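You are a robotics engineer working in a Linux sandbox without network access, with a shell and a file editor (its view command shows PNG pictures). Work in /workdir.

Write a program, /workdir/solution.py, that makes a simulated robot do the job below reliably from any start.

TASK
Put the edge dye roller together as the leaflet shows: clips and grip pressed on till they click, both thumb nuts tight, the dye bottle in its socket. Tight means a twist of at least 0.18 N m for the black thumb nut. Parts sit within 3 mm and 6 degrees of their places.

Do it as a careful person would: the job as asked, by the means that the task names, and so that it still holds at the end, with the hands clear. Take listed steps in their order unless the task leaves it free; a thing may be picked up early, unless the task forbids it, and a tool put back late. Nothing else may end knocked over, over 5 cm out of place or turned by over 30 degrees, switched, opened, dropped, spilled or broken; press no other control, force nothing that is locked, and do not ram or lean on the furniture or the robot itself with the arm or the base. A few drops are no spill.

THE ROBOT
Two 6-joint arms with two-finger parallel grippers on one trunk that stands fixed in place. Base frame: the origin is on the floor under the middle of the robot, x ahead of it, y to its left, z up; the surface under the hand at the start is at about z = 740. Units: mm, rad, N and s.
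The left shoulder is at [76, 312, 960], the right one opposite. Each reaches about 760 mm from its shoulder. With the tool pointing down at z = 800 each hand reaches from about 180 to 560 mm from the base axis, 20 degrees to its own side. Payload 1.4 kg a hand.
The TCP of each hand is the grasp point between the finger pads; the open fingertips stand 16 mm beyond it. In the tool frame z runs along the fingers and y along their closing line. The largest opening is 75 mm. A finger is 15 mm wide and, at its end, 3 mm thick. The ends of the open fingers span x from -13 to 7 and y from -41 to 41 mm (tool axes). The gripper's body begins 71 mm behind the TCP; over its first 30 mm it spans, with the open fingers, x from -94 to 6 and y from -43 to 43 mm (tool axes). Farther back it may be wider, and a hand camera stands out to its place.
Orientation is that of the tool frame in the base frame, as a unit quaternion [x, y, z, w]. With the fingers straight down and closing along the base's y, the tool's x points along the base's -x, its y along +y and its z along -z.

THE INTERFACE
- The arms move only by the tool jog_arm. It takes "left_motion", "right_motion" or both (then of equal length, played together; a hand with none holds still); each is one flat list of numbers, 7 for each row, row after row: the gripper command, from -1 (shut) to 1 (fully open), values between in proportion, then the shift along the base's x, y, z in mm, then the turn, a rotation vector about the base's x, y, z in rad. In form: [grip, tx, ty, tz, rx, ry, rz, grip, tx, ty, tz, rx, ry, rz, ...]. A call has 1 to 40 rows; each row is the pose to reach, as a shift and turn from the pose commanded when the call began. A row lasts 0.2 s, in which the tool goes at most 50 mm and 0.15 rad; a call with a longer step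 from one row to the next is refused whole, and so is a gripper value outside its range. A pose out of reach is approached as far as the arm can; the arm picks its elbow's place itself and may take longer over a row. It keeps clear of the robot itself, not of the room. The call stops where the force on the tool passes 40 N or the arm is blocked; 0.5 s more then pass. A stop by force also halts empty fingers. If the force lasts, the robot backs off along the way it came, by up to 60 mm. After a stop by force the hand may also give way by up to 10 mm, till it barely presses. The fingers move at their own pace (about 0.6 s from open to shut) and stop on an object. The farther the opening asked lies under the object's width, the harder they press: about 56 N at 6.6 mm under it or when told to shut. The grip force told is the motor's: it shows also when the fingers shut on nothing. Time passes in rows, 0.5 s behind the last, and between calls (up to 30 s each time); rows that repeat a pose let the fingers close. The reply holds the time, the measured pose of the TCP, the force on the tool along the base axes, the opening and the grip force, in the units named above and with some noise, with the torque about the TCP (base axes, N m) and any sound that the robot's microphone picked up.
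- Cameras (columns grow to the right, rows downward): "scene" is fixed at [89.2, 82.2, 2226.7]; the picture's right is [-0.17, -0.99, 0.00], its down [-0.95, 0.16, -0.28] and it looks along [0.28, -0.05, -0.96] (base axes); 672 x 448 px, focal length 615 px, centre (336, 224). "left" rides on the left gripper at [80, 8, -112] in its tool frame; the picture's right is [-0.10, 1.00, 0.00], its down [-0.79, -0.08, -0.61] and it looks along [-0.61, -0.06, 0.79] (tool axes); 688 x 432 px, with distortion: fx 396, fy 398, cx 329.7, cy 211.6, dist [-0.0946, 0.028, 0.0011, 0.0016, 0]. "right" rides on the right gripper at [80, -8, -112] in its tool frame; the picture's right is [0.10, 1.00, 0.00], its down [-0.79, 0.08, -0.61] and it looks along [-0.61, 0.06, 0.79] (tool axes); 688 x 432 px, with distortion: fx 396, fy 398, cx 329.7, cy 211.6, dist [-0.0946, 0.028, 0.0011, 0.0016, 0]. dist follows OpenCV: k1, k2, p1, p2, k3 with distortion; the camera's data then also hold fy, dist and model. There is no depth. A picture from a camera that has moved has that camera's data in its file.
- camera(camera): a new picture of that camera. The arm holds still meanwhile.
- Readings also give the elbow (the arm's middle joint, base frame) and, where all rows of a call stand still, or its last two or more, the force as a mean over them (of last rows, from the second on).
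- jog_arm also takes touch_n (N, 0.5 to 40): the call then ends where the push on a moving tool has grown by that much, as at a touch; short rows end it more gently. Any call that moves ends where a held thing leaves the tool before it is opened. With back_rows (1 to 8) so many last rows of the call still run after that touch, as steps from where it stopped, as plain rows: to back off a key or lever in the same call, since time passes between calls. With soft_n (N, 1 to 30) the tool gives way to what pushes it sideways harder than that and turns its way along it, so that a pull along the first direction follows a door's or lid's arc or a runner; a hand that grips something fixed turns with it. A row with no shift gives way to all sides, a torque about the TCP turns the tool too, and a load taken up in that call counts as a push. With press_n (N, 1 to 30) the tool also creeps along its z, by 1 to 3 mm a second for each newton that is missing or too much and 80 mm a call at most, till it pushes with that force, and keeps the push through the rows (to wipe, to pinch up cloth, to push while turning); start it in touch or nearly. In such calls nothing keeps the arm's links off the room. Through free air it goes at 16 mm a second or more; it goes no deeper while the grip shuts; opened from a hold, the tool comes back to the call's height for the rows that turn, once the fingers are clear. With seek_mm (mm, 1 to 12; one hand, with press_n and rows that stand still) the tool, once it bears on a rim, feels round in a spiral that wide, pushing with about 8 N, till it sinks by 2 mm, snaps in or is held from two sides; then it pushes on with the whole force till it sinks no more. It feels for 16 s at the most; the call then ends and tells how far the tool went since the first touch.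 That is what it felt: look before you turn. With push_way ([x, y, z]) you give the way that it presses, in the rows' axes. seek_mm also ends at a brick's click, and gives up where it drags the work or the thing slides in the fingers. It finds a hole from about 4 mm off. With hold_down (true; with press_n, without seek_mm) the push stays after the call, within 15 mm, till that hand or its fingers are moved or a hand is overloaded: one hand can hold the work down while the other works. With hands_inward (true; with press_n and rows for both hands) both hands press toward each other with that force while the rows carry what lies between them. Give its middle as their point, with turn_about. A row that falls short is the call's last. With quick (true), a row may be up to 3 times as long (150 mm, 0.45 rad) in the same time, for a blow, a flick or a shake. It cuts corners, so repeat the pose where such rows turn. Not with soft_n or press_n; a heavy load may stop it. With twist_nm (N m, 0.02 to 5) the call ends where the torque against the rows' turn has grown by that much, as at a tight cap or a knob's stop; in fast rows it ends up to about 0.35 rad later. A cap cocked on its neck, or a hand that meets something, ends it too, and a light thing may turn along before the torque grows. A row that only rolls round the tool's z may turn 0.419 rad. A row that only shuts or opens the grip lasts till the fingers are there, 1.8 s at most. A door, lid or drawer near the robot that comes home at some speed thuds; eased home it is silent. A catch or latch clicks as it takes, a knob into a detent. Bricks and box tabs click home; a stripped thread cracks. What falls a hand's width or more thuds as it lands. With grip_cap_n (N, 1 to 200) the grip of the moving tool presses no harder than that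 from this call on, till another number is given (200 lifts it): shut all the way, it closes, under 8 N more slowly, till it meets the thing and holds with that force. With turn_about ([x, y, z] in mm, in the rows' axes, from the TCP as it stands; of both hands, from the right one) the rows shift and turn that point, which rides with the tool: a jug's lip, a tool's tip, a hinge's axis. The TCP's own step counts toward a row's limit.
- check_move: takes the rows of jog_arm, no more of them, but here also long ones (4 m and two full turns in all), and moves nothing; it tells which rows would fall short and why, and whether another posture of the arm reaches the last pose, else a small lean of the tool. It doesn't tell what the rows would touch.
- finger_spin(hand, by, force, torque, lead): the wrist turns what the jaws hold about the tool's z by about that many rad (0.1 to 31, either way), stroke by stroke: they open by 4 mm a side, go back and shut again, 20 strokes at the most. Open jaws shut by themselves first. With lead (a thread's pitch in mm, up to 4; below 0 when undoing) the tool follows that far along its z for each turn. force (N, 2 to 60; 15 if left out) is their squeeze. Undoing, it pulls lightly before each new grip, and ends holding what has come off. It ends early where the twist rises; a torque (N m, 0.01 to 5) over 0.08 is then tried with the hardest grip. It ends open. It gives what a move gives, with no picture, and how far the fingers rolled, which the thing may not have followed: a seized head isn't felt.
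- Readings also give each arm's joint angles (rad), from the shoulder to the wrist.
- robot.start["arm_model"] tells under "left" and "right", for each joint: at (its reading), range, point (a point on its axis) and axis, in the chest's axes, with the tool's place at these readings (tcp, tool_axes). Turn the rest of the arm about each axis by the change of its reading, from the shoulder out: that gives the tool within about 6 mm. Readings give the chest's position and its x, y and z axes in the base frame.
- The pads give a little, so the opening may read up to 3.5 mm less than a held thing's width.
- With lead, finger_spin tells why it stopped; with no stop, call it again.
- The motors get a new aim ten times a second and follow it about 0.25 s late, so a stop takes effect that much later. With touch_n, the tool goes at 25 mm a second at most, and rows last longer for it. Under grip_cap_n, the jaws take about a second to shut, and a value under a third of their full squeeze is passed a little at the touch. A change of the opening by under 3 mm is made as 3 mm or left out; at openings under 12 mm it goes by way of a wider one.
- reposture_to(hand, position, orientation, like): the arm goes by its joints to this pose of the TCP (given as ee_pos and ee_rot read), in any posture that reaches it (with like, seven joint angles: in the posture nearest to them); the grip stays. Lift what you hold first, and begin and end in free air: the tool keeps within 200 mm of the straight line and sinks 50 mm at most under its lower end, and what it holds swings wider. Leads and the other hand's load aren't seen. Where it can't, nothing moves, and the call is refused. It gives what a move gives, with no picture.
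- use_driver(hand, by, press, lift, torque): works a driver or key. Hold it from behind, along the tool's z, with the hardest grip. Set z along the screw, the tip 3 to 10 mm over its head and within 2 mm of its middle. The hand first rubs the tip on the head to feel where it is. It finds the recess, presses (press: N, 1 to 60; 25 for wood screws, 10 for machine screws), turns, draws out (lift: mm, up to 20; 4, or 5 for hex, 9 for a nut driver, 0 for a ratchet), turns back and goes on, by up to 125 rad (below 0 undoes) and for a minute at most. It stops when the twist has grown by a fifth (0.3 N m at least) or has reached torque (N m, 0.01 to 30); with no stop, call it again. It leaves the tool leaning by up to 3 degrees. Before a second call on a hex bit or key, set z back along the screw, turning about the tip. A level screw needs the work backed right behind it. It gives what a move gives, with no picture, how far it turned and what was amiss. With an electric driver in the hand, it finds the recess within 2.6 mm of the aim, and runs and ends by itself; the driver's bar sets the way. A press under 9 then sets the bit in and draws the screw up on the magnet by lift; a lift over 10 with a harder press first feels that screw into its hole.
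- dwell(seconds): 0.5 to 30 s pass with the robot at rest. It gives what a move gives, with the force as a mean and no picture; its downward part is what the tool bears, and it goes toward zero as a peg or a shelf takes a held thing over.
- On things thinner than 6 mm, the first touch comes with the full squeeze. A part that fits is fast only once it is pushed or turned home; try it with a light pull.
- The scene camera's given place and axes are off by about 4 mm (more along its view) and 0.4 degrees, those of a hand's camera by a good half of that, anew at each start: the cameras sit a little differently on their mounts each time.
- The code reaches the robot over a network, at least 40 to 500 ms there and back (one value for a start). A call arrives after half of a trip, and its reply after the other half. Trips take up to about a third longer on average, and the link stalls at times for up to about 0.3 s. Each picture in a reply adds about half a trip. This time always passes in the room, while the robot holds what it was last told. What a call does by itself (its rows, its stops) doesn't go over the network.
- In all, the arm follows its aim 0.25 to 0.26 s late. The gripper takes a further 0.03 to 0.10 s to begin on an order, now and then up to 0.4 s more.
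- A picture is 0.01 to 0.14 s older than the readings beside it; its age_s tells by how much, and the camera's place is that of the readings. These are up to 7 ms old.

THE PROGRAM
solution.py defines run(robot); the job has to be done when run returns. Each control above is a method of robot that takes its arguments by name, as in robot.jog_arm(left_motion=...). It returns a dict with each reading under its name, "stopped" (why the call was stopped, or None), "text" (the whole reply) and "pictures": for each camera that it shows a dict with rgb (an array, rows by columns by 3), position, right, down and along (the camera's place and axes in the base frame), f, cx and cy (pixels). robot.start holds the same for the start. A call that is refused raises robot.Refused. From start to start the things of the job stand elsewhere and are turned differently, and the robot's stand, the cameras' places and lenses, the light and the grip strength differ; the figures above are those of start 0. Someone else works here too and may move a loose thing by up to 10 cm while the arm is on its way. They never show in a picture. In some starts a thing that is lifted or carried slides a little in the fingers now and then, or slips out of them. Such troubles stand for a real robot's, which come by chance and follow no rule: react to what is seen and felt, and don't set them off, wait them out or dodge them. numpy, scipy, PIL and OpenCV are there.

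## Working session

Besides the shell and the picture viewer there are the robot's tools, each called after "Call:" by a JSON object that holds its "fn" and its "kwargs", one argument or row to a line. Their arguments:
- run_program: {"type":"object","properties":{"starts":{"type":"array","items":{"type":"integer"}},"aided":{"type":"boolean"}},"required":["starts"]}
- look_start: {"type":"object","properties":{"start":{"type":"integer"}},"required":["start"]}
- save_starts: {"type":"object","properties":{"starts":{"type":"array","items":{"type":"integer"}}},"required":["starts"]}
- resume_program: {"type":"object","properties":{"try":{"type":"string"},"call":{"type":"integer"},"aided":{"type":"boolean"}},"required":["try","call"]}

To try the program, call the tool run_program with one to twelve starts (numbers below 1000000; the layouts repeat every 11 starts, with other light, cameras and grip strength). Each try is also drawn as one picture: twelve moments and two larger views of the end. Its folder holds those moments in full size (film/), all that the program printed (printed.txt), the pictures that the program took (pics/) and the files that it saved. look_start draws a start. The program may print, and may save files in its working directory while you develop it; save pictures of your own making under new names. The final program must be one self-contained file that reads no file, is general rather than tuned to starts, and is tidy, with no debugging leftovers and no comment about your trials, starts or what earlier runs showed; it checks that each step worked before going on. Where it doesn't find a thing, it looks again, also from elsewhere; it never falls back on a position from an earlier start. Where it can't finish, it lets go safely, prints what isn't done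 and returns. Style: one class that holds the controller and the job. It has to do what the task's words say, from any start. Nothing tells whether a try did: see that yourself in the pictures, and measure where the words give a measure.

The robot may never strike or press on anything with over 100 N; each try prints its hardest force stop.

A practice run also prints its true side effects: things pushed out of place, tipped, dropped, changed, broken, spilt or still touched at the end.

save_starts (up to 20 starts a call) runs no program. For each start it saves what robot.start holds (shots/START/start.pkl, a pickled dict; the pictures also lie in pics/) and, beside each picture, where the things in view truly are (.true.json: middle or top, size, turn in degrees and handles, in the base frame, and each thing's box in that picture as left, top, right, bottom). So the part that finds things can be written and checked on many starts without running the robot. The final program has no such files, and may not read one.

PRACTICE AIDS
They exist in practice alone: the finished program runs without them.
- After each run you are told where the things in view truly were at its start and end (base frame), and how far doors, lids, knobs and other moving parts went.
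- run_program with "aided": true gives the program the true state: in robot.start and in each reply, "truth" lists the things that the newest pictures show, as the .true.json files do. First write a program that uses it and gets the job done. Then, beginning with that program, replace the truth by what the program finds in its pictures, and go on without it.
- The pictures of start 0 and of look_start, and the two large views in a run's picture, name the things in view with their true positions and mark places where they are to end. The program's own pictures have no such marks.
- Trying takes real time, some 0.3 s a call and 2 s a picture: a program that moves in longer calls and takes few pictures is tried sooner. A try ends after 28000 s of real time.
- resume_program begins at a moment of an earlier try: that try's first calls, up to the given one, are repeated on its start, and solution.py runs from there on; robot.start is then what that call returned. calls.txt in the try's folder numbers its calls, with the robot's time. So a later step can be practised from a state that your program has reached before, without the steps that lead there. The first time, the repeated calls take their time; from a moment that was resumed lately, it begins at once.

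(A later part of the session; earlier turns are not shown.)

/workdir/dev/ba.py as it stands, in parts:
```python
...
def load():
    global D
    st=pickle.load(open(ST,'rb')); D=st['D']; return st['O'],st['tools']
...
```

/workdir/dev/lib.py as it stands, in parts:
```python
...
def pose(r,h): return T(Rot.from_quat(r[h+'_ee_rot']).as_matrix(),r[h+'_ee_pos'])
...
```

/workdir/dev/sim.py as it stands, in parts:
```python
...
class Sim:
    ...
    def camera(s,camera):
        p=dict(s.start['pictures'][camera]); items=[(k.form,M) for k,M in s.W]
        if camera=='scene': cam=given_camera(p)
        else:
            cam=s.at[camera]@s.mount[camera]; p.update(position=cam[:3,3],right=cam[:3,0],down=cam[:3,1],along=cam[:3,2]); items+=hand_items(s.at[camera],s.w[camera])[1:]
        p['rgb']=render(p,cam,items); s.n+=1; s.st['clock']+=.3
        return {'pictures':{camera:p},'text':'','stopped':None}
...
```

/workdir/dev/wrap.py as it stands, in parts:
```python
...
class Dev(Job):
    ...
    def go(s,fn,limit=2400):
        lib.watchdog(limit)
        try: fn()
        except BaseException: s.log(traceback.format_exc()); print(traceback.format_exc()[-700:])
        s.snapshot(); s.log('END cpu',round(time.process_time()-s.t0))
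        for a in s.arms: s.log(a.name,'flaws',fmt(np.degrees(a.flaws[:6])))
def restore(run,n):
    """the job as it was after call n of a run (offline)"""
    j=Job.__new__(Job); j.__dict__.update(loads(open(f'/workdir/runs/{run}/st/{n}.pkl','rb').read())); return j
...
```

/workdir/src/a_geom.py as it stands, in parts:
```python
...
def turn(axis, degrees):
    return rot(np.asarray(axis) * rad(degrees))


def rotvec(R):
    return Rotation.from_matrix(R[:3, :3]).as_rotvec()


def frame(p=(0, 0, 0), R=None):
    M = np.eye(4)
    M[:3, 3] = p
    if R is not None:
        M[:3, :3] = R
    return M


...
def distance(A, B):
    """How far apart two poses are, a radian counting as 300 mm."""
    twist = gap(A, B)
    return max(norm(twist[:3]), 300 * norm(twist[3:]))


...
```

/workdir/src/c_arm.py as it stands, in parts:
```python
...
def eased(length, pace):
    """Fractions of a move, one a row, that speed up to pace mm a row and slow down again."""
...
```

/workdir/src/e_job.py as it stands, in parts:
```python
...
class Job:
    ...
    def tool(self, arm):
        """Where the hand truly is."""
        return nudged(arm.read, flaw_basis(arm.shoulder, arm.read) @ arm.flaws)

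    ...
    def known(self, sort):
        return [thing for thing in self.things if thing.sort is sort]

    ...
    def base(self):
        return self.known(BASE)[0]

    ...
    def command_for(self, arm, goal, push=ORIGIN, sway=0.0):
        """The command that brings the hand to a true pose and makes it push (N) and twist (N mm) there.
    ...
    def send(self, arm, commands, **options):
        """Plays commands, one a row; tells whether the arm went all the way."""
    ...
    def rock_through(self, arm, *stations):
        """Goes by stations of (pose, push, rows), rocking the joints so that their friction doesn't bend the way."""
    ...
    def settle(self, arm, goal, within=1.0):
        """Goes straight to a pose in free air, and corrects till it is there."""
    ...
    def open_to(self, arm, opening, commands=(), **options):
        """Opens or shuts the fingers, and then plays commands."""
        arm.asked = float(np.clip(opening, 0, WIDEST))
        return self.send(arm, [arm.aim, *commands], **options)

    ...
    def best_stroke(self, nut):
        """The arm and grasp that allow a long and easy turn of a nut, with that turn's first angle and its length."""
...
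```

```bash
cd /workdir; ls shots/0/pics; python3 -c "
import json
t=json.load(open('shots/0/pics/000_scene.true.json'))
for x in (t if isinstance(t,list) else t.get('things',t)):
    if 'nut' in str(x): print(x)
"; grep -v '^       pic' runs/015_start117/log.txt | sed -n '/strokes nut 0/,/strokes nut 1/p' | cut -c1-170 | head -30; sed -n 426,430p runs/015_start117/calls.txt; cat solution.py; cat dev/env.py
```

```text
000_left.json
000_left.png
000_left.true.json
000_right.json
000_right.png
000_right.true.json
000_scene.json
000_scene.png
000_scene.true.json
{'name': 'black thumb nut', 'centre': [352.0, -235.0, 752.0], 'size': [28.0, 28.0, 25.0], 'yaw': -77.0, 'tilt': 0, 'foot_top_z': [740.0, 765.0], 'box': [437, 261, 449, 273]}
{'name': 'black thumb nut', 'centre': [682.0, -122.0, 752.0], 'size': [28.0, 28.0, 25.0], 'yaw': -34.0, 'tilt': 0, 'foot_top_z': [740.0, 765.0], 'box': [368, 144, 379, 156]}
[387 781s] strokes nut 0 (-0.2 0.2 5.8)(0.1 -0.2 -0.0) left 225 150 22.5
[397 810s] stroke nut 0 (-0.4 0.1 6.0)(0.6 0.0 -0.0) 0 True 150.0 [-0.15 -0.54  0.07] [-7.5  2.4 -0.6] [ 1.1  2.1 -0.2]
[400 823s] stroke nut 0 (-0.5 0.1 5.6)(0.6 0.1 -0.0) 1 True 300.0 [0.08 0.61 0.02] [ 9.2 -2.8  3. ] [ 0.9 -1.3  3.3]
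[402 835s] stroke nut 0 (-0.5 0.1 5.1)(0.6 0.1 -0.0) 2 True 450.0 [-0.11  0.27  0.04] [-2.4 -0.1  0.3] [ 0.3 -1.2  2.8]
[404 846s] stroke nut 0 (-0.5 0.1 4.7)(0.6 0.1 -0.0) 3 True 600.0 [-0.08 -0.01  0.05] [-5.   2.5 -0.2] [ 0.7 -0.8  2.1]
[406 857s] stroke nut 0 (-0.5 0.1 4.3)(0.6 0.1 -0.0) 4 True 750.0 [-0.12  0.12  0.01] [-3.3  1.7 -0.4] [ 0.3 -1.5  1.9]
[409 870s] stroke nut 0 (-0.6 0.1 4.0)(0.6 0.1 -0.0) 5 True 900.0 [-0.04  0.21  0.08] [-3.4  0.9 -0.6] [0.9 0.4 1.9]
[411 880s] stroke nut 0 (-0.6 0.1 3.6)(0.6 0.1 -0.0) 6 True 1050.0 [0.11 0.47 0.08] [ 3.5 -2.   3. ] [ 0.7 -0.8  3.6]
[413 891s] stroke nut 0 (-0.6 0.1 3.2)(0.6 0.1 -0.0) 7 True 1200.0 [-0.38 -0.52  0.08] [-8.8  4.5  0.2] [ 0.6 -0.7  2. ]
[415 903s] stroke nut 0 (-0.6 0.1 2.7)(0.6 0.1 -0.0) 8 True 1350.0 [0.02 0.25 0.06] [-3.8  0.4  0.7] [ 0.9 -0.3  2.7]
[418 916s] stroke nut 0 (-0.7 0.1 2.4)(0.7 0.1 -0.0) 9 True 1500.0 [-0.29 -0.33  0.07] [-8.   3.7 -0.3] [ 1.1 -0.5  2.4]
[420 927s] stroke nut 0 (-0.7 0.1 1.9)(0.7 0.1 -0.0) 10 True 1650.0 [0.2  0.65 0.08] [ 2.7 -1.3  0.6] [ 0.5 -1.5  3.3]
[422 939s] stroke nut 0 (-0.7 0.1 1.5)(0.7 0.1 -0.0) 11 True 1797.37 [-0.01  0.58  0.07] [-1.4  1.7 -0.5] [ 0.1 -1.5  2.9]
[424 951s] stroke nut 0 (-0.7 0.1 1.1)(0.7 0.1 -0.0) 12 True 1947.37 [-0.36 -0.39  0.07] [-8.5  4.3 -0.9] [ 0.6 -0.9  1.4]
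[427 963s] stroke nut 0 (-0.7 -0.0 0.7)(0.6 0.3 -0.0) 13 True 2097.37 [-0.24 -0.17  0.03] [-6.1  2.2  0.3] [ 0.4 -1.   3. ]
[429 974s]    !! stopped in row 14 (left hand): the torque grew by the amount asked; the commanded pose is now the measured one
[429 974s] stroke nut 0 (-0.7 -0.0 0.3)(0.6 0.3 -0.0) 14 False 2184.21 [ 0.07 -0.08 -0.08] [-0.2  0.  -1. ] [ 1.8 -0.2  2.7]
[430 976s] twist 750 [-0.16 -0.16  0.26] 26.8
[431 979s] twist 1000 [-0.15  0.21  0.18] 26.8
[432 981s] twist 1250 [-0.31  0.21  0.2 ] 26.6
[434 987s]    !! stopped in row 4 (left hand): the torque grew by the amount asked; the commanded pose is now the measured one
[434 987s] stroke nut 0 (-0.7 -0.0 0.1)(0.6 0.3 -0.0) 15 False 2192.11 [ 0.03 -0.07 -0.17] [-2.1  1.8  0. ] [1.1 0.3 2.1]
[435 989s] twist 750 [-0.33 -0.19  0.2 ] 26.6
[436 992s] twist 1000 [0.12 0.13 0.32] 26.6
[437 994s] twist 1250 [-0.24 -0.16  0.32] 26.6
[439 998s]    !! stopped in row 4 (left hand): the torque grew by the amount asked; the commanded pose is now the measured one
[439 998s] stroke nut 0 (-0.7 -0.0 0.1)(0.6 0.3 -0.0) 16 False 2192.11 [ 0.09  0.25 -0.13] [-0.7  0.2 -1.2] [-1.7 -1.8  2.2]
[440 1000s] twist 750 [ 0.03 -0.01  0.32] 26.6
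[441 1002s] twist 1000 [-0.14 -0.16  0.37] 26.6
[442 1005s] twist 1250 [-0.32 -0.31  0.34] 26.6
426 957.0 s camera
427 962.8 s jog_arm
428 968.7 s jog_arm
429 973.7 s jog_arm
430 976.2 s jog_arm
exec(open('/workdir/dev/wrap.py').read())
def run(robot):
    j=Dev(robot); j.go(j.work,3300)
import sys,os; sys.path.insert(0,'/workdir/dev'); os.environ['OPENBLAS_NUM_THREADS']='1'
import lib,pickle,time,json,glob
for _f in sorted(glob.glob('/workdir/src/*.py')): exec(compile(open(_f).read(),_f,'exec'))
np.set_printoptions(precision=2,suppress=True,linewidth=200)
rng=np.random.default_rng(0)
def draw(p,cam,items,scene,sc=2,col=(255,0,255),im=None):
    if im is None: im=cv2.resize(p['rgb'],None,fx=sc,fy=sc,interpolation=cv2.INTER_CUBIC)
    for f,M in items:
        for q in outline(p,cam,f,M,scene).pixels: cv2.circle(im,tuple(((q+.5)*sc*16-8).round().astype(int)),11,col,-1,cv2.LINE_AA,4)
    return im
def show(ims,out='/workdir/tmp/a.png',cols=2,flip=False):
    ims=[(i[::-1,::-1] if flip else i) for i in ims]
    H=max(i.shape[0] for i in ims);W=max(i.shape[1] for i in ims)
    ims=[np.pad(i,((0,H-i.shape[0]),(0,W-i.shape[1]),(0,0))) for i in ims]
    while len(ims)%cols: ims.append(ims[0]*0)
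    cv2.imwrite(out,np.vstack([np.hstack(ims[i:i+cols]) for i in range(0,len(ims),cols)])[:,:,::-1])
NAMES={'dye trough':TROUGH,'small dye bottle':BOTTLE,'bearing cheek':CHEEK,'black wiper bar':WIPER,'brass roller':ROLLER,'steel work plate':PLATE,'blue guide fence':FENCE,'red bearing clip':CLIP,'black turning grip':GRIP,'black thumb nut':NUT,'roller parts board':PARTS_BOARD,'roller rest':ROLLER_REST}
```

```bash
cd /workdir; cat > solution.py <<'EOF'
exec(open('/workdir/dev/wrap.py').read())
def run(robot):
    j=Dev(robot,'/workdir/runs/015_start117/st/428.pkl',428)
    def exp():
        nut=[t for t in j.known(NUT) if t.seat is not None][0]
        arm,grasp,first,sweep=j.best_stroke(nut)
        upright=frame(nut.pose[:3,3],j.base.pose[:3,:3])
        angles=np.r_[0,sweep*eased(rad(sweep)*300,42)]
        path=[upright@frame(R=turn(Z,first-a))@grasp.pose for a in angles]
        print(arm.name,first,sweep,distance(j.tool(arm),path[0]))
        def tell(w):
            r=j.robot.camera(camera=arm.name)
            t=[(x['yaw'],x['centre']) for x in r['truth'] if 'nut' in x['name'] and x['centre'][2]>800]
            print(w,'hand',round(np.degrees(rotvec(j.tool(arm)[:3,:3]@path[0][:3,:3].T))[2],1),'tq',arm.torque,'open',arm.opening,t,flush=True)
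        tell('start')
        j.open_to(arm,0,[j.command_for(arm,p,-Z) for p in path[1:]],twist_nm=0.3); tell('stroke')
        j.open_to(arm,37); tell('opened')
        j.settle(arm,path[3]); j.open_to(arm,0); tell('shut')
        here=j.tool(arm)
        for tq in (100,200,300,400,500,600,0,-100,-200,-300,-400,-500,-600,-800):
            w=np.r_[-Z,-tq*Z]
            j.rock_through(arm,(here,w,3),(here,w,2)); tell(tq)
    j.go(exp,900)
EOF
timeout 60 python3 -c "
import os; os.chdir('tmp')
exec(open('/workdir/dev/wrap.py').read())
j=restore('015_start117',428); nut=[t for t in j.known(NUT) if t.seat is not None][0]
arm,grasp,first,sweep=j.best_stroke(nut); print(arm.name,first,sweep, distance(j.tool(arm),frame(nut.pose[:3,3],j.base.pose[:3,:3])@frame(R=turn(Z,first))@grasp.pose))
"
```

```text
left 225 150 3.3927725737573207
```

Call:
{"fn": "resume_program", "kwargs": {
  "try": "015_start117",
  "call": 428,
  "aided": true
}}

```text
start 117: the program ran to its end; ended at 1023 s after 37 calls; force stops 0; side effects: er nut is still touched; picture: runs/016_start117/film.png
truly, at the start (base frame, mm): dye trough middle [440.0, 486.0, 763.0], turned -166.0 degrees; small dye bottle middle [707.0, 416.0, 789.0], turned -98.0 degrees; bearing cheek middle [489.0, 373.0, 772.0], turned -92.0 degrees; bearing cheek middle [486.0, 313.0, 772.0], turned -92.0 degrees; black wiper bar middle [577.0, 329.0, 761.0], turned -92.0 degrees; brass roller middle [430.0, -175.0, 781.0], turned -176.0 degrees; steel work plate middle [489.0, -308.0, 763.0], turned -86.0 degrees; blue guide fence middle [494.0, -383.0, 771.0], turned -86.0 degrees; red bearing clip middle [503.0, 173.0, 747.0], turned -104.0 degrees; red bearing clip middle [630.0, 168.0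, 747.0], turned 48.0 degrees; black turning grip middle [517.0, -124.0, 765.0], turned -86.0 degrees; black thumb nut middle [530.0, -494.0, 752.0], turned -33.0 degrees; black thumb nut middle [735.0, -214.0, 752.0], turned 127.0 degrees; roller rest middle [485.0, -258.0, 762.0], turned -86.0 degrees; roller parts board middle [518.0, 347.0, 750.0], turned -92.0 degrees
truly, at the end (base frame, mm): dye trough middle [582.0, 49.0, 766.0], turned 90.0 degrees; small dye bottle middle [707.0, 416.0, 789.0], turned -98.0 degrees; bearing cheek middle [583.0, 14.0, 775.0], turned -90.0 degrees; black wiper bar middle [609.0, 49.0, 794.0], turned -90.0 degrees; brass roller middle [574.0, 42.0, 788.0], turned 179.0 degrees; steel work plate middle [583.0, 61.0, 811.0], turned -90.0 degrees; blue guide fence middle [584.0, 77.0, 823.0], turned -90.0 degrees; red bearing clip middle [575.0, 14.0, 800.0], turned 89.0 degrees; black turning grip middle [574.0, -9.0, 788.0], turned -1.0 degrees; black thumb nut middle [513.0, 78.0, 830.0], turned 50.0 degrees; black thumb nut middle [735.0, -214.0, 752.0], turned 127.0 degrees; roller parts board middle [518.0, 347.0, 750.0], turned -92.0 degrees; roller rest middle [483.0, -258.0, 762.0], turned -86.0 degrees; leaflet middle [880.0, 101.0, 873.0], turned -78.0 degrees
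left 225 150 3.3927725737573207
start hand -0.2 tq [-0.01 -0.04 -0.02] open 36.7 [(136.0, [513.0, 78.0, 830.0])]
stroke hand -86.7 tq [ 0.08 -0.18 -0.08] open 26.8 [(49.0, [513.0, 78.0, 830.0])]
opened hand -86.4 tq [ 0.01  0.03 -0.02] open 36.7 [(49.0, [513.0, 78.0, 830.0])]
shut hand -15.3 tq [-0.3  -0.26 -0.02] open 26.5 [(49.0, [513.0, 78.0, 830.0])]
100 hand -15.4 tq [-0.06  0.31  0.01] open 26.5 [(49.0, [513.0, 78.0, 830.0])]
200 hand -15.4 tq [ 0.  -0.3  0.1] open 26.5 [(49.0, [513.0, 78.0, 830.0])]
300 hand -15.7 tq [-0.02 -0.01  0.14] open 26.5 [(49.0, [513.0, 78.0, 830.0])]
400 hand -16.0 tq [-0.2   0.02  0.14] open 26.5 [(48.0, [513.0, 78.0, 830.0])]
500 hand -16.1 tq [-0.26 -0.09  0.23] open 26.5 [(48.0, [513.0, 78.0, 830.0])]
600 hand -16.7 tq [-0.52 -0.44  0.15] open 26.5 [(47.0, [513.0, 78.0, 830.0])]
0 hand -16.0 tq [-0.4  -0.33 -0.13] open 26.5 [(47.0, [513.0, 78.0, 830.0])]
-100 hand -15.5 tq [-0.28 -0.29 -0.14] open 26.5 [(48.0, [513.0, 78.0, 830.0])]
-200 hand -15.1 tq [-0.3  -0.28 -0.23] open 26.5 [(48.0, [513.0, 78.0, 830.0])]
-300 hand -14.5 tq [-0.25 -0.27 -0.16] open 26.5 [(48.0, [513.0, 78.0, 830.0])]
-400 hand -14.1 tq [ 0.25  0.06 -0.08] open 26.5 [(49.0, [513.0, 78.0, 830.0])]
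-500 hand -13.6 tq [ 0.19  0.1  -0.09] open 26.5 [(49.0, [513.0, 78.0, 830.0])]
-600 hand -13.4 tq [ 0.04 -0.34 -0.15] open 26.5 [(49.0, [513.0, 78.0, 830.0])]
-800 hand -12.8 tq [ 0.59  0.44 -0.1 ] open 26.5 [(49.0, [513.0, 78.0, 830.0])]
```

```bash
cd /workdir; cat > solution.py <<'EOF'
exec(open('/workdir/dev/wrap.py').read())
def run(robot):
    j=Dev(robot,'/workdir/runs/015_start117/st/428.pkl',428)
    def exp():
        nut=[t for t in j.known(NUT) if t.seat is not None][0]
        arm,grasp,first,sweep=j.best_stroke(nut)
        upright=frame(nut.pose[:3,3],j.base.pose[:3,:3])
        def at(a): return upright@frame(R=turn(Z,first-a))@grasp.pose
        def hand(): return -np.degrees(rotvec(j.tool(arm)[:3,:3]@at(0)[:3,:3].T))[2]
        def tell(*w):
            r=j.robot.camera(camera=arm.name)
            t=[x['yaw'] for x in r['truth'] if 'nut' in x['name'] and x['centre'][2]>800]
            print(*w,'hand',round(hand(),1),'tq',arm.torque,'open',arm.opening,t,j.heard[-1],flush=True)
        def go(to,step,**k):
            a=hand(); n=int(abs(to-a)/step)+1
            return j.send(arm,[j.command_for(arm,at(x),-Z) for x in np.linspace(a,to,n+1)[1:]],**k)
        j.open_to(arm,0); tell('start')
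        go(45,8); tell('free')
        for tq in (0.1,0.14,0.18,0.24,0.3,0.4,0.5,0.7):
            ok=go(min(hand()+55,150),1.5,twist_nm=tq); tell('limit',tq,ok)
            go(max(hand()-45,30),5); tell('   back')
    j.go(exp,900)
EOF
```

```text
(no output)
```

Call:
{"fn": "resume_program", "kwargs": {
  "try": "015_start117",
  "call": 428,
  "aided": true
}}

```text
start 117: the program ran to its end; ended at 1083 s after 36 calls; force stops 0; side effects: er nut is still touched; picture: runs/017_start117/film.png
truly, at the start (base frame, mm): dye trough middle [440.0, 486.0, 763.0], turned -166.0 degrees; small dye bottle middle [707.0, 416.0, 789.0], turned -98.0 degrees; bearing cheek middle [489.0, 373.0, 772.0], turned -92.0 degrees; bearing cheek middle [486.0, 313.0, 772.0], turned -92.0 degrees; black wiper bar middle [577.0, 329.0, 761.0], turned -92.0 degrees; brass roller middle [430.0, -175.0, 781.0], turned -176.0 degrees; steel work plate middle [489.0, -308.0, 763.0], turned -86.0 degrees; blue guide fence middle [494.0, -383.0, 771.0], turned -86.0 degrees; red bearing clip middle [503.0, 173.0, 747.0], turned -104.0 degrees; red bearing clip middle [630.0, 168.0, 747.0], turned 48.0 degrees; black turning grip middle [517.0, -124.0, 765.0], turned -86.0 degrees; black thumb nut middle [530.0, -494.0, 752.0], turned -33.0 degrees; black thumb nut middle [735.0, -214.0, 752.0], turned 127.0 degrees; roller rest middle [485.0, -258.0, 762.0], turned -86.0 degrees; roller parts board middle [518.0, 347.0, 750.0], turned -92.0 degrees
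truly, at the end (base frame, mm): dye trough middle [582.0, 49.0, 766.0], turned 90.0 degrees; small dye bottle middle [707.0, 416.0, 789.0], turned -98.0 degrees; bearing cheek middle [583.0, 86.0, 775.0], turned -90.0 degrees; bearing cheek middle [583.0, 14.0, 775.0], turned -90.0 degrees; black wiper bar middle [609.0, 49.0, 794.0], turned -90.0 degrees; brass roller middle [574.0, 42.0, 788.0], turned 179.0 degrees; steel work plate middle [583.0, 61.0, 811.0], turned -90.0 degrees; blue guide fence middle [584.0, 77.0, 823.0], turned -90.0 degrees; red bearing clip middle [575.0, 86.0, 800.0], turned -91.0 degrees; red bearing clip middle [575.0, 14.0, 800.0], turned 89.0 degrees; black turning grip middle [574.0, -9.0, 788.0], turned -1.0 degrees; black thumb nut middle [513.0, 78.0, 830.0], turned 78.0 degrees; black thumb nut middle [735.0, -214.0, 752.0], turned 127.0 degrees; roller parts board middle [518.0, 347.0, 750.0], turned -92.0 degrees; roller rest middle [483.0, -258.0, 762.0], turned -86.0 degrees; leaflet middle [880.0, 101.0, 873.0], turned -78.0 degrees
start hand 0.2 tq [-0.13 -0.17 -0.03] open 26.8 [136.0] None
free hand 44.3 tq [-0.22  0.14  0.04] open 26.8 [92.0] None
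limit 0.1 False hand 72.9 tq [-0.07 -0.03 -0.03] open 26.8 [63.0] None
   back hand 30.7 tq [ 0.33  0.36 -0.06] open 26.8 [105.0] None
limit 0.14 False hand 74.7 tq [-0.04  0.09  0.02] open 26.8 [61.0] None
   back hand 31.0 tq [ 0.42  0.18 -0.08] open 26.8 [105.0] None
limit 0.18 False hand 77.7 tq [-0.08 -0.1  -0.03] open 26.8 [59.0] None
   back hand 33.4 tq [ 0.33  0.3  -0.07] open 26.8 [103.0] None
limit 0.24 False hand 81.4 tq [ 0.04  0.07 -0.08] open 26.6 [55.0] None
   back hand 37.4 tq [ 0.47  0.32 -0.05] open 26.8 [99.0] None
limit 0.3 False hand 85.9 tq [-0.02  0.04 -0.02] open 26.6 [51.0] None
   back hand 41.3 tq [ 0.28  0.37 -0.09] open 26.6 [95.0] None
limit 0.4 False hand 91.7 tq [-0.08 -0.05 -0.05] open 26.6 [45.0] None
   back hand 47.4 tq [-0.09 -0.47 -0.12] open 26.6 [90.0] None
limit 0.5 False hand 98.2 tq [ 0.03  0.   -0.03] open 26.6 [40.0] None
   back hand 53.4 tq [ 0.29  0.24 -0.05] open 26.6 [84.0] None
limit 0.7 True hand 104.6 tq [0.   0.12 0.5 ] open 26.6 [34.0] None
   back hand 60.1 tq [ 0.26  0.15 -0.11] open 26.6 [78.0] None
```

```bash
cd /workdir; sed -n '/== fit the wiper/,$p' runs/015_start116/log.txt | cut -c1-190 | head -130
```

```text
[186 397s] == fit the wiper
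[186 397s] PICK wiper (494.0 332.6 749.0)(10.6 -2.6 0.0) left seat 0 cost 7.6 w 27 skew (0 0 0) z (0.53 0.10 -0.84) x (-0.83 -0.15 -0.54) -> z (0.50 0.00 -0.86) x (-0.86 -0.00 -0.50)
       pic188 l parts b:0.71(-0.1 -0.6 -1.0)0.2 base:0.65(0.4 0.1 -0.5)0.1 wiper:0.68(1.0 -0.2 -0.3)0.5
       pic192 l parts b:0.63(-0.5 -0.8 -0.4)0.1 wiper:0.67(-0.0 0.0 -0.2)0.1
       pic194 l parts b:0.56(-0.6 -0.7 0.2)0.1 wiper:0.65(0.1 -0.1 -0.1)0.2
       pic197 l parts b:0.68(-0.1 0.1 -0.6)0.2 wiper:0.75(0.1 -0.0 0.0)0.2
[197 416s] held open 26.6 vs plan (1.6 -0.0 0.3)(-0.0 0.2 0.1)
       pic199 l roller:0.58(-0.2 -0.8 -0.2)0.1 trough:0.66(-0.8 0.3 0.4)0.4 wiper:0.72(0.2 0.0 -0.0)0.7 base:0.73(-0.1 -0.1 -0.1)0.1 cheek:0.71(-0.0 -0.1 -0.2)0.2 cheek:0.72(0.5 -0.3 -0.0)0.
       pic202 l roller:0.54(0.2 0.3 0.1)0.1 trough:0.55(-0.5 0.1 0.4)0.2 wiper:0.65(0.0 0.0 -0.0)0.1 base:0.71(0.1 -0.0 -0.0)0.1 cheek:0.71(0.3 -0.1 -0.1)0.0 cheek:0.66(0.2 -0.0 -0.2)0.1
[202 426s] lined up wiper 0 (-1.2 -0.0 21.2)(0.1 0.0 -0.1) F (-0.7 0.8 -0.2) lag (-0.5 0.3 -0.3)
[203 428s] lower wiper 0 (-0.5 -1.2 16.5)(0.0 -0.0 -0.2) F (-7.0 3.7 -0.5) lag (-0.5 -1.1 0.4)
[204 430s] lower wiper 0 (2.1 -0.3 13.5)(0.0 -0.6 -0.2) F (-4.6 2.9 -0.5) lag (1.8 -0.3 1.8)
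[205 433s] lower wiper 0 (1.6 -0.5 9.0)(0.0 -0.5 -0.1) F (3.3 -1.4 0.6) lag (2.6 -1.0 2.4)
[206 435s] lower wiper 0 (1.8 0.7 4.0)(0.0 -0.5 -0.2) F (-0.7 1.5 -0.1) lag (2.9 0.1 1.9)
[207 437s] lower wiper 0 (1.1 -0.6 1.2)(-0.1 -0.3 -0.2) F (-0.2 -0.2 -0.9) lag (2.2 -1.1 4.1)
[208 439s] lower wiper 0 (1.5 -0.1 0.4)(0.0 -0.5 -0.2) F (1.3 -0.7 1.3) lag (2.5 -0.6 6.1)
[209 442s] in wiper 0 (1.8 0.2 0.8)(0.0 -0.1 -0.1) 0 F (3.3 -1.8 0.0) lag (1.8 -0.4 2.9)
       pic215 l roller:0.61(-0.3 -0.5 0.3)0.1 cheek:0.67(0.1 0.0 -0.2)0.1 cheek:0.63(0.1 0.1 -0.0)0.2 base:0.75(-0.0 -0.1 -0.0)0.0 wiper:0.51(0.1 -2.8 -1.4)2.3
[215 449s] released wiper 0 (1.9 -2.3 -0.6)(0.3 -2.3 0.4) 0.51 0.50 [ 1.5 -2.3 -0.3]
       wiper:0.49(1.5 -2.3 -0.1)2.5
[215 449s] == centre the wiper
       pic217 l roller :0.78(2.3 -0.1 -0.9)0.2 roller:0.40(0.0 0.0 0.0)0.0 cheek:0.73(1.6 1.3 0.6)0.4 base:0.68(0.2 0.7 0.4)0.1 wiper:0.40(0.0 0.0 0.0)0.0
[217 454s] centre wiper 0 (1.1 -2.3 0.1)(0.1 -2.4 0.2) 0.4
       pic219 l base:0.73(-0.6 -0.7 -0.3)0.1 roller:0.60(-0.1 -0.2 0.3)0.1 cheek:0.68(-0.0 0.1 -0.2)0.4 wiper:0.52(0.8 -0.0 -0.4)0.5
       pic222 l base:0.73(-0.2 0.6 -0.1)0.1 roller:0.62(0.0 -0.0 -0.0)0.0 cheek:0.67(0.1 -0.2 -0.3)0.1 wiper:0.52(0.2 0.1 0.0)0.4
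       pic224 l base:0.70(0.1 0.1 0.0)0.1 roller:0.60(-0.0 -0.1 -0.2)0.0 cheek:0.75(0.3 -0.1 -0.2)0.1 wiper:0.52(0.1 -0.1 0.0)0.3
       pic226 l base:0.68(-0.2 -0.0 0.1)0.0 roller:0.58(-0.1 -0.1 -0.0)0.0 cheek:0.74(0.3 -0.1 -0.1)0.1 wiper:0.50(-0.0 -0.1 0.1)0.1
       pic228 l roller:0.57(-0.2 -0.1 -0.0)0.0 cheek:0.77(0.3 -0.0 -0.1)0.0 cheek:0.73(0.2 -0.1 -0.1)0.1 base:0.70(-0.1 0.0 0.1)0.0 wiper:0.57(0.0 -0.2 0.2)0.2
[228 470s] centring wiper 0 (1.7 -2.6 0.1)(0.2 -3.6 0.4) 0.57
[229 474s] slide 2.6 0.0 1.09
[230 477s] slide 2.6 0.53 -0.61
       pic231 l roller:0.55(-0.5 -0.6 -0.2)0.0 cheek:0.73(0.2 -0.1 -0.1)0.0 cheek:0.73(0.2 -0.1 -0.0)0.1 base:0.68(-0.2 0.0 0.1)0.0 wiper:0.58(0.0 0.9 0.1)0.1
[231 477s] centring wiper 0 (1.7 0.9 0.1)(0.2 -3.7 0.4) 0.58
[232 480s] slide -0.87 0.0 0.32
       pic233 l roller:0.55(0.1 0.0 0.1)0.0 cheek:0.74(0.2 -0.0 -0.1)0.1 cheek:0.74(0.1 -0.0 -0.1)0.0 base:0.68(-0.1 0.0 0.0)0.0 wiper:0.54(-0.1 -0.8 -0.1)0.2
[233 480s] centring wiper 0 (1.6 -0.7 0.1)(0.2 -3.6 0.4) 0.54
[234 484s] slide 0.76 0.0 1.04
[235 487s] slide 0.76 0.51 -0.09
       pic242 l roller :0.70(2.3 -0.3 -0.6)0.2 roller:0.37(0.0 0.0 0.0)0.0 cheek:0.73(1.1 1.4 0.7)0.1 base:0.68(0.2 0.2 0.3)0.1 wiper:0.33(0.0 0.0 0.0)0.0
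[242 499s] centre wiper 0 (1.6 0.0 0.1)(0.2 -3.6 0.4) 0.33
       pic244 l base:0.73(-0.6 -0.6 -0.2)0.1 roller:0.59(-0.1 0.0 0.1)0.0 cheek:0.69(0.0 -0.0 -0.1)0.1 wiper:0.50(0.1 0.1 -0.3)0.2
       pic247 l base:0.73(-0.3 0.1 -0.0)0.1 roller:0.60(0.0 0.0 -0.1)0.0 cheek:0.76(0.1 -0.0 -0.1)0.0 wiper:0.56(0.1 0.1 0.0)0.2
       pic249 l base:0.69(0.1 0.1 -0.0)0.1 roller:0.57(0.0 -0.0 -0.1)0.0 cheek:0.74(0.1 -0.0 -0.1)0.0 wiper:0.50(-0.1 0.0 0.1)0.3
       pic251 l roller:0.56(-0.1 -0.2 -0.1)0.0 cheek:0.75(0.1 -0.1 -0.1)0.0 cheek:0.75(0.1 -0.0 -0.1)0.0 base:0.68(-0.1 0.0 0.0)0.0 wiper:0.59(-0.0 -0.8 0.1)0.0
[251 512s] centring wiper 0 (1.5 -0.6 0.0)(0.1 -3.5 0.2) 0.59
       pic258 l roller :0.72(2.5 -0.2 -0.9)0.2 roller:0.39(0.0 0.0 0.0)0.0 cheek:0.71(1.2 1.3 0.7)0.1 base:0.68(0.2 0.2 0.3)0.1 wiper:0.34(0.0 0.0 0.0)0.0
[258 524s] centre wiper 0 (1.5 -0.6 0.0)(0.1 -3.5 0.2) 0.34
       pic260 l base:0.72(-0.6 -0.8 -0.2)0.1 roller:0.58(-0.1 -0.0 0.2)0.0 cheek:0.69(0.0 0.0 -0.1)0.0 wiper:0.53(-0.1 0.0 -0.3)0.2
       pic263 l base:0.74(-0.4 0.4 -0.0)0.1 roller:0.60(0.1 0.0 -0.1)0.0 cheek:0.71(0.1 -0.0 -0.1)0.0 wiper:0.56(0.1 0.1 0.0)0.1
       pic265 l base:0.66(0.2 1.0 0.0)0.1 roller:0.55(0.0 0.0 -0.1)0.0 cheek:0.74(0.1 -0.0 -0.1)0.0 wiper:0.52(-0.0 0.0 0.1)0.1
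       pic267 l roller:0.54(-0.1 -0.1 -0.0)0.0 cheek:0.76(0.1 -0.0 0.0)0.0 cheek:0.72(0.0 -0.0 -0.0)0.0 base:0.69(-0.0 0.0 0.0)0.0 wiper:0.56(0.0 -1.2 0.2)0.1
[267 538s] centring wiper 0 (1.4 -1.7 0.0)(0.1 -3.5 0.3) 0.56
[268 542s] slide 1.7 0.0 -0.11
       pic269 l roller:0.55(-0.1 -0.3 -0.2)0.0 cheek:0.75(0.1 -0.0 -0.1)0.0 cheek:0.74(0.1 -0.0 -0.1)0.0 base:0.69(-0.1 0.0 0.0)0.0 wiper:0.56(-0.0 0.1 0.2)0.1
[269 542s] centring wiper 0 (1.3 0.1 0.1)(0.1 -3.6 0.3) 0.56
[274 549s] MISHAP the wiper is not in the middle
[275 552s] == centre the wiper
       pic277 l roller:0.38(0.0 0.0 0.0)0.0 cheek:0.72(1.9 1.8 -0.1)0.2 trough:0.73(0.8 0.6 0.3)0.2 base:0.68(0.1 0.1 0.2)0.1 wiper:0.30(0.0 0.0 0.0)0.0
[277 556s] centre wiper 0 (1.3 0.1 0.1)(0.1 -3.6 0.3) 0.3
       pic279 l base:0.71(-0.8 -1.2 -0.3)0.1 roller:0.59(-0.1 -0.0 0.1)0.0 cheek:0.71(0.0 -0.0 -0.1)0.0 wiper:0.52(-0.2 -0.0 -0.3)0.2
       pic282 l base:0.72(0.0 0.9 0.0)0.1 roller:0.60(0.1 0.0 -0.1)0.0 cheek:0.78(0.1 -0.0 -0.1)0.0 wiper:0.53(0.1 0.0 0.0)0.2
       pic284 l base:0.70(-0.1 0.2 -0.2)0.1 roller:0.56(0.0 0.0 -0.1)0.0 cheek:0.74(0.1 -0.0 -0.1)0.0 wiper:0.52(-0.0 0.0 0.1)0.2
       pic287 l base:0.68(-0.1 -0.2 0.2)0.0 roller:0.55(-0.0 -0.0 -0.0)0.0 cheek:0.75(0.0 -0.0 -0.0)0.0 wiper:0.52(0.0 0.0 0.0)0.1
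       pic289 l roller:0.56(-0.1 -0.1 -0.0)0.0 cheek:0.74(0.0 -0.0 -0.0)0.0 cheek:0.72(0.1 -0.0 -0.0)0.0 base:0.68(-0.0 0.0 0.0)0.0 wiper:0.53(0.1 -0.4 0.1)0.1
[289 574s] centring wiper 0 (1.1 -0.2 -0.0)(0.0 -3.4 -0.1) 0.53
       pic296 l roller :0.64(0.3 0.4 -0.9)0.1 roller:0.39(0.0 0.0 0.0)0.0 cheek:0.72(1.1 1.4 0.6)0.1 base:0.67(0.2 0.2 0.1)0.1 wiper:0.33(0.0 0.0 0.0)0.0
[296 586s] centre wiper 0 (1.1 -0.2 -0.0)(0.0 -3.4 -0.1) 0.33
       pic298 l base:0.72(-0.9 -1.2 -0.6)0.1 roller:0.61(-0.1 -0.0 0.0)0.0 cheek:0.71(0.1 -0.0 -0.1)0.0 wiper:0.53(0.4 -0.1 -0.2)0.4
       pic301 l base:0.74(-0.2 0.4 0.1)0.1 roller:0.60(0.1 0.0 -0.1)0.0 cheek:0.77(0.0 -0.0 -0.1)0.0 wiper:0.53(0.1 0.0 0.0)0.2
       pic303 l base:0.69(-0.2 0.1 -0.1)0.1 roller:0.55(0.0 -0.0 -0.0)0.0 cheek:0.75(0.1 -0.0 -0.1)0.0 wiper:0.54(-0.0 0.0 0.1)0.1
       pic305 l roller:0.58(-0.0 -0.0 -0.0)0.0 cheek:0.75(0.1 -0.0 -0.0)0.0 cheek:0.72(0.0 0.0 -0.0)0.0 base:0.68(-0.0 0.0 0.0)0.0 wiper:0.55(-0.0 -1.1 0.0)0.1
[305 600s] centring wiper 0 (1.5 -1.4 -0.1)(0.1 -3.5 0.1) 0.55
[306 604s] slide 1.37 0.0 0.69
       pic307 l roller:0.56(-0.2 -0.3 0.0)0.0 cheek:0.76(-0.0 -0.0 0.0)0.0 cheek:0.74(0.1 -0.0 -0.0)0.0 base:0.69(-0.1 -0.0 0.0)0.0 wiper:0.57(-0.1 -0.6 0.0)0.2
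[307 604s] centring wiper 0 (1.4 -0.6 -0.1)(0.1 -3.3 0.1) 0.57
       pic314 l roller :0.65(0.2 0.4 -1.1)0.1 roller:0.39(0.0 0.0 0.0)0.0 cheek:0.75(1.8 1.0 0.7)0.1 base:0.67(0.1 0.2 0.3)0.1 wiper:0.31(0.0 0.0 0.0)0.0
[314 616s] centre wiper 0 (1.4 -0.6 -0.1)(0.1 -3.3 0.1) 0.31
       pic316 l base:0.71(-0.8 -1.0 -0.1)0.1 roller:0.63(-0.1 0.0 0.1)0.0 cheek:0.71(0.0 -0.0 -0.1)0.0 wiper:0.54(0.1 -2.0 -0.1)0.5
       pic320 l base:0.73(-0.5 -0.2 -0.1)0.1 roller:0.61(0.1 -0.0 -0.0)0.0 cheek:0.76(0.0 0.0 -0.1)0.0 wiper:0.55(0.2 -0.1 0.0)0.2
       pic322 l base:0.68(-0.1 -0.1 0.0)0.1 roller:0.59(0.0 -0.0 -0.0)0.0 cheek:0.76(0.0 -0.0 -0.0)0.0 wiper:0.55(0.0 -0.1 0.1)0.1
       pic325 l base:0.68(-0.1 0.2 -0.2)0.0 roller:0.59(0.1 -0.0 -0.1)0.0 cheek:0.77(0.1 -0.0 -0.0)0.0 wiper:0.52(-0.0 -0.0 0.0)0.2
       pic327 l roller:0.58(0.1 0.1 0.0)0.0 cheek:0.78(0.1 -0.0 0.0)0.0 cheek:0.75(0.0 -0.0 -0.0)0.0 base:0.67(-0.0 0.0 0.0)0.0 wiper:0.53(-0.1 -1.1 0.1)0.2
[327 636s] centring wiper 0 (1.5 -3.9 -0.1)(0.4 -3.4 0.6) 0.53
[328 640s] slide 3.92 0.0 1.34
[329 643s] slide 3.92 0.6 0.57
       pic330 l roller:0.55(-0.2 -0.5 0.1)0.0 cheek:0.75(0.1 -0.1 0.0)0.0 cheek:0.74(0.1 0.0 0.0)0.0 base:0.68(-0.1 0.0 0.0)0.0 wiper:0.54(-0.1 -0.4 0.2)0.1
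[330 643s] centring wiper 0 (1.4 -0.4 0.0)(0.3 -3.5 0.6) 0.54
[335 651s] MISHAP the wiper is not in the middle
[336 654s] == centre the wiper
       pic338 l roller:0.35(0.0 0.0 0.0)0.0 cheek:0.72(1.5 1.4 0.2)0.1 trough:0.68(0.3 0.1 0.3)0.2 base:0.68(0.2 0.1 0.2)0.1 wiper:0.32(0.0 0.0 0.0)0.0
[338 658s] centre wiper 0 (1.5 -0.4 0.0)(0.3 -3.5 0.6) 0.32
       pic340 l base:0.71(-1.0 -0.7 -0.3)0.1 roller:0.59(-0.1 0.0 0.1)0.0 cheek:0.69(0.1 0.0 -0.1)0.0 wiper:0.51(-0.3 -0.1 -0.2)0.3
       pic343 l base:0.73(-0.0 0.3 0.1)0.1 roller:0.63(0.1 0.0 -0.0)0.0 cheek:0.68(0.0 0.0 0.0)0.0 wiper:0.54(0.1 0.0 -0.0)0.2
       pic345 l base:0.69(-0.4 -0.4 -0.2)0.0 roller:0.58(-0.0 -0.0 -0.0)0.0 cheek:0.75(0.0 -0.0 -0.0)0.0 wiper:0.52(-0.1 -0.0 0.1)0.1
       pic348 l base:0.66(0.2 0.8 -0.0)0.1 roller:0.57(0.0 0.0 -0.1)0.0 cheek:0.74(0.1 -0.0 -0.0)0.0 wiper:0.50(0.0 -0.0 0.1)0.2
       pic350 l base:0.70(0.0 0.0 -0.1)0.0 roller:0.58(0.0 -0.0 -0.1)0.0 cheek:0.74(0.0 0.0 -0.0)0.0 wiper:0.51(0.1 -0.1 0.0)0.1
       pic352 l roller:0.56(-0.0 -0.0 -0.0)0.0 cheek:0.78(0.1 -0.0 -0.0)0.0 cheek:0.73(0.0 -0.0 -0.0)0.0 base:0.70(-0.0 0.0 0.0)0.0 wiper:0.55(0.0 -1.6 0.0)0.1
[352 679s] centring wiper 0 (1.1 -2.1 -0.0)(0.2 -3.3 0.6) 0.55
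[353 683s] slide 2.12 0.0 0.14
       pic354 l roller:0.56(-0.1 0.1 -0.1)0.0 cheek:0.76(0.1 -0.0 -0.0)0.0 cheek:0.72(0.1 0.0 -0.0)0.0 base:0.68(-0.0 0.0 0.0)0.0 wiper:0.56(-0.1 -0.7 0.0)0.2
[354 683s] centring wiper 0 (1.1 -0.7 -0.0)(0.2 -3.1 0.6) 0.56
       pic361 l roller:0.35(0.0 0.0 0.0)0.0 cheek:0.71(1.4 1.3 0.2)0.1 trough:0.70(0.2 0.0 0.3)0.2 base:0.66(0.1 0.0 0.2)0.1 wiper:0.33(0.0 0.0 0.0)0.0
[361 695s] centre wiper 0 (1.1 -0.7 -0.0)(0.2 -3.1 0.6) 0.33
       pic363 l base:0.72(-1.0 -1.0 -0.3)0.1 roller:0.57(-0.0 -0.0 0.2)0.1 cheek:0.69(0.0 0.0 -0.1)0.0 wiper:0.52(0.2 -0.5 -0.2)0.3
       pic366 l base:0.73(-0.3 0.2 -0.1)0.1 roller:0.62(0.1 0.0 -0.1)0.0 cheek:0.68(0.0 0.0 -0.0)0.0 wiper:0.54(0.1 -0.0 0.0)0.2
       pic368 l base:0.70(0.0 0.2 -0.1)0.0 roller:0.58(0.0 0.0 -0.1)0.0 cheek:0.75(0.0 0.0 -0.0)0.0 wiper:0.51(0.0 0.0 0.1)0.1
       pic370 l roller:0.57(-0.1 -0.2 -0.1)0.0 cheek:0.77(-0.0 -0.0 0.0)0.0 cheek:0.73(0.0 0.0 -0.0)0.0 base:0.69(-0.1 0.0 0.0)0.0 wiper:0.56(-0.1 -0.3 0.1)0.1
[370 708s] centring wiper 0 (1.2 -1.5 -0.1)(0.2 -3.4 0.6) 0.56
[371 712s] slide 1.52 0.0 -0.78
[372 715s] slide 1.52 -0.43 1.36
[373 718s] slide 1.52 0.61 -1.83
[374 722s] slide 1.52 -0.75 0.2
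       pic375 l roller:0.55(-0.1 0.6 0.1)0.1 cheek:0.76(0.1 -0.0 -0.0)0.1 cheek:0.72(0.0 0.0 0.0)0.0 base:0.69(-0.0 0.0 0.0)0.0 wiper:0.54(-0.1 -1.1 -0.0)0.2
[375 722s] centring wiper 0 (1.2 -1.1 -0.1)(0.2 -3.2 0.6) 0.54
[376 725s] slide 1.12 0.0 -0.39
       pic377 l roller:0.54(-0.1 -0.5 -0.1)0.0 cheek:0.72(0.1 -0.0 -0.0)0.0 cheek:0.73(-0.0 0.0 0.0)0.0 base:0.67(0.0 -0.0 0.0)0.0 wiper:0.54(-0.1 0.6 0.0)0.2
[377 725s] centring wiper 0 (1.1 0.6 -0.1)(0.2 -3.1 0.6) 0.54
       pic384 l roller:0.39(0.0 0.0 0.0)0.0 cheek:0.72(1.0 1.7 0.1)0.1 trough:0.70(0.3 0.0 0.3)0.1 base:0.66(0.2 -0.0 0.2)0.1 wiper:0.32(0.0 0.0 0.0)0.0
[384 738s] centre wiper 0 (1.1 0.6 -0.1)(0.2 -3.1 0.6) 0.32
       pic386 l base:0.72(-1.1 -1.2 -0.4)0.1 roller:0.58(-0.1 0.0 0.1)0.0 cheek:0.71(0.0 0.0 -0.1)0.0 wiper:0.52(-0.2 0.0 -0.2)0.2
       pic389 l base:0.73(-0.0 0.5 0.2)0.1 roller:0.62(0.0 0.1 -0.1)0.0 cheek:0.68(-0.0 0.0 0.0)0.0 wiper:0.53(0.1 0.1 0.0)0.2
       pic391 l base:0.69(-0.4 -0.5 -0.2)0.0 roller:0.55(-0.0 -0.0 -0.0)0.0 cheek:0.74(0.0 -0.0 -0.0)0.0 wiper:0.51(0.0 -0.1 0.1)0.2
       pic393 l roller:0.54(0.2 0.5 0.1)0.0 cheek:0.76(0.2 -0.0 -0.0)0.0 cheek:0.74(0.0 0.0 -0.0)0.0 base:0.70(0.0 0.0 0.0)0.0 wiper:0.59(0.1 -1.3 0.1)0.1
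[393 751s] centring wiper 0 (1.0 -0.6 -0.1)(0.1 -3.4 0.6) 0.59
[398 759s] MISHAP the wiper is not in the middle
[399 762s] == centre the wiper
       pic401 l roller :0.72(1.0 0.0 -0.6)0.1 roller:0.40(1.1 1.5 0.1)0.2 cheek:0.69(-0.5 0.0 0.1)0.2 base:0.67(-0.0 0.1 0.2)0.0 wiper:0.33(0.0 0.0 0.0)0.0
[401 766s] centre wiper 0 (1.0 -0.6 -0.1)(0.1 -3.4 0.6) 0.33
       pic403 l base:0.73(-0.7 -0.9 -0.2)0.1 roller:0.59(-0.1 0.0 0.1)0.0 cheek:0.70(0.0 0.0 -0.1)0.0 wiper:0.54(0.2 0.1 -0.2)0.1
       pic406 l base:0.73(-0.2 -0.0 -0.2)0.1 roller:0.60(0.0 0.0 -0.1)0.0 cheek:0.76(0.0 0.0 -0.1)0.0 wiper:0.52(0.1 0.0 0.0)0.2
```

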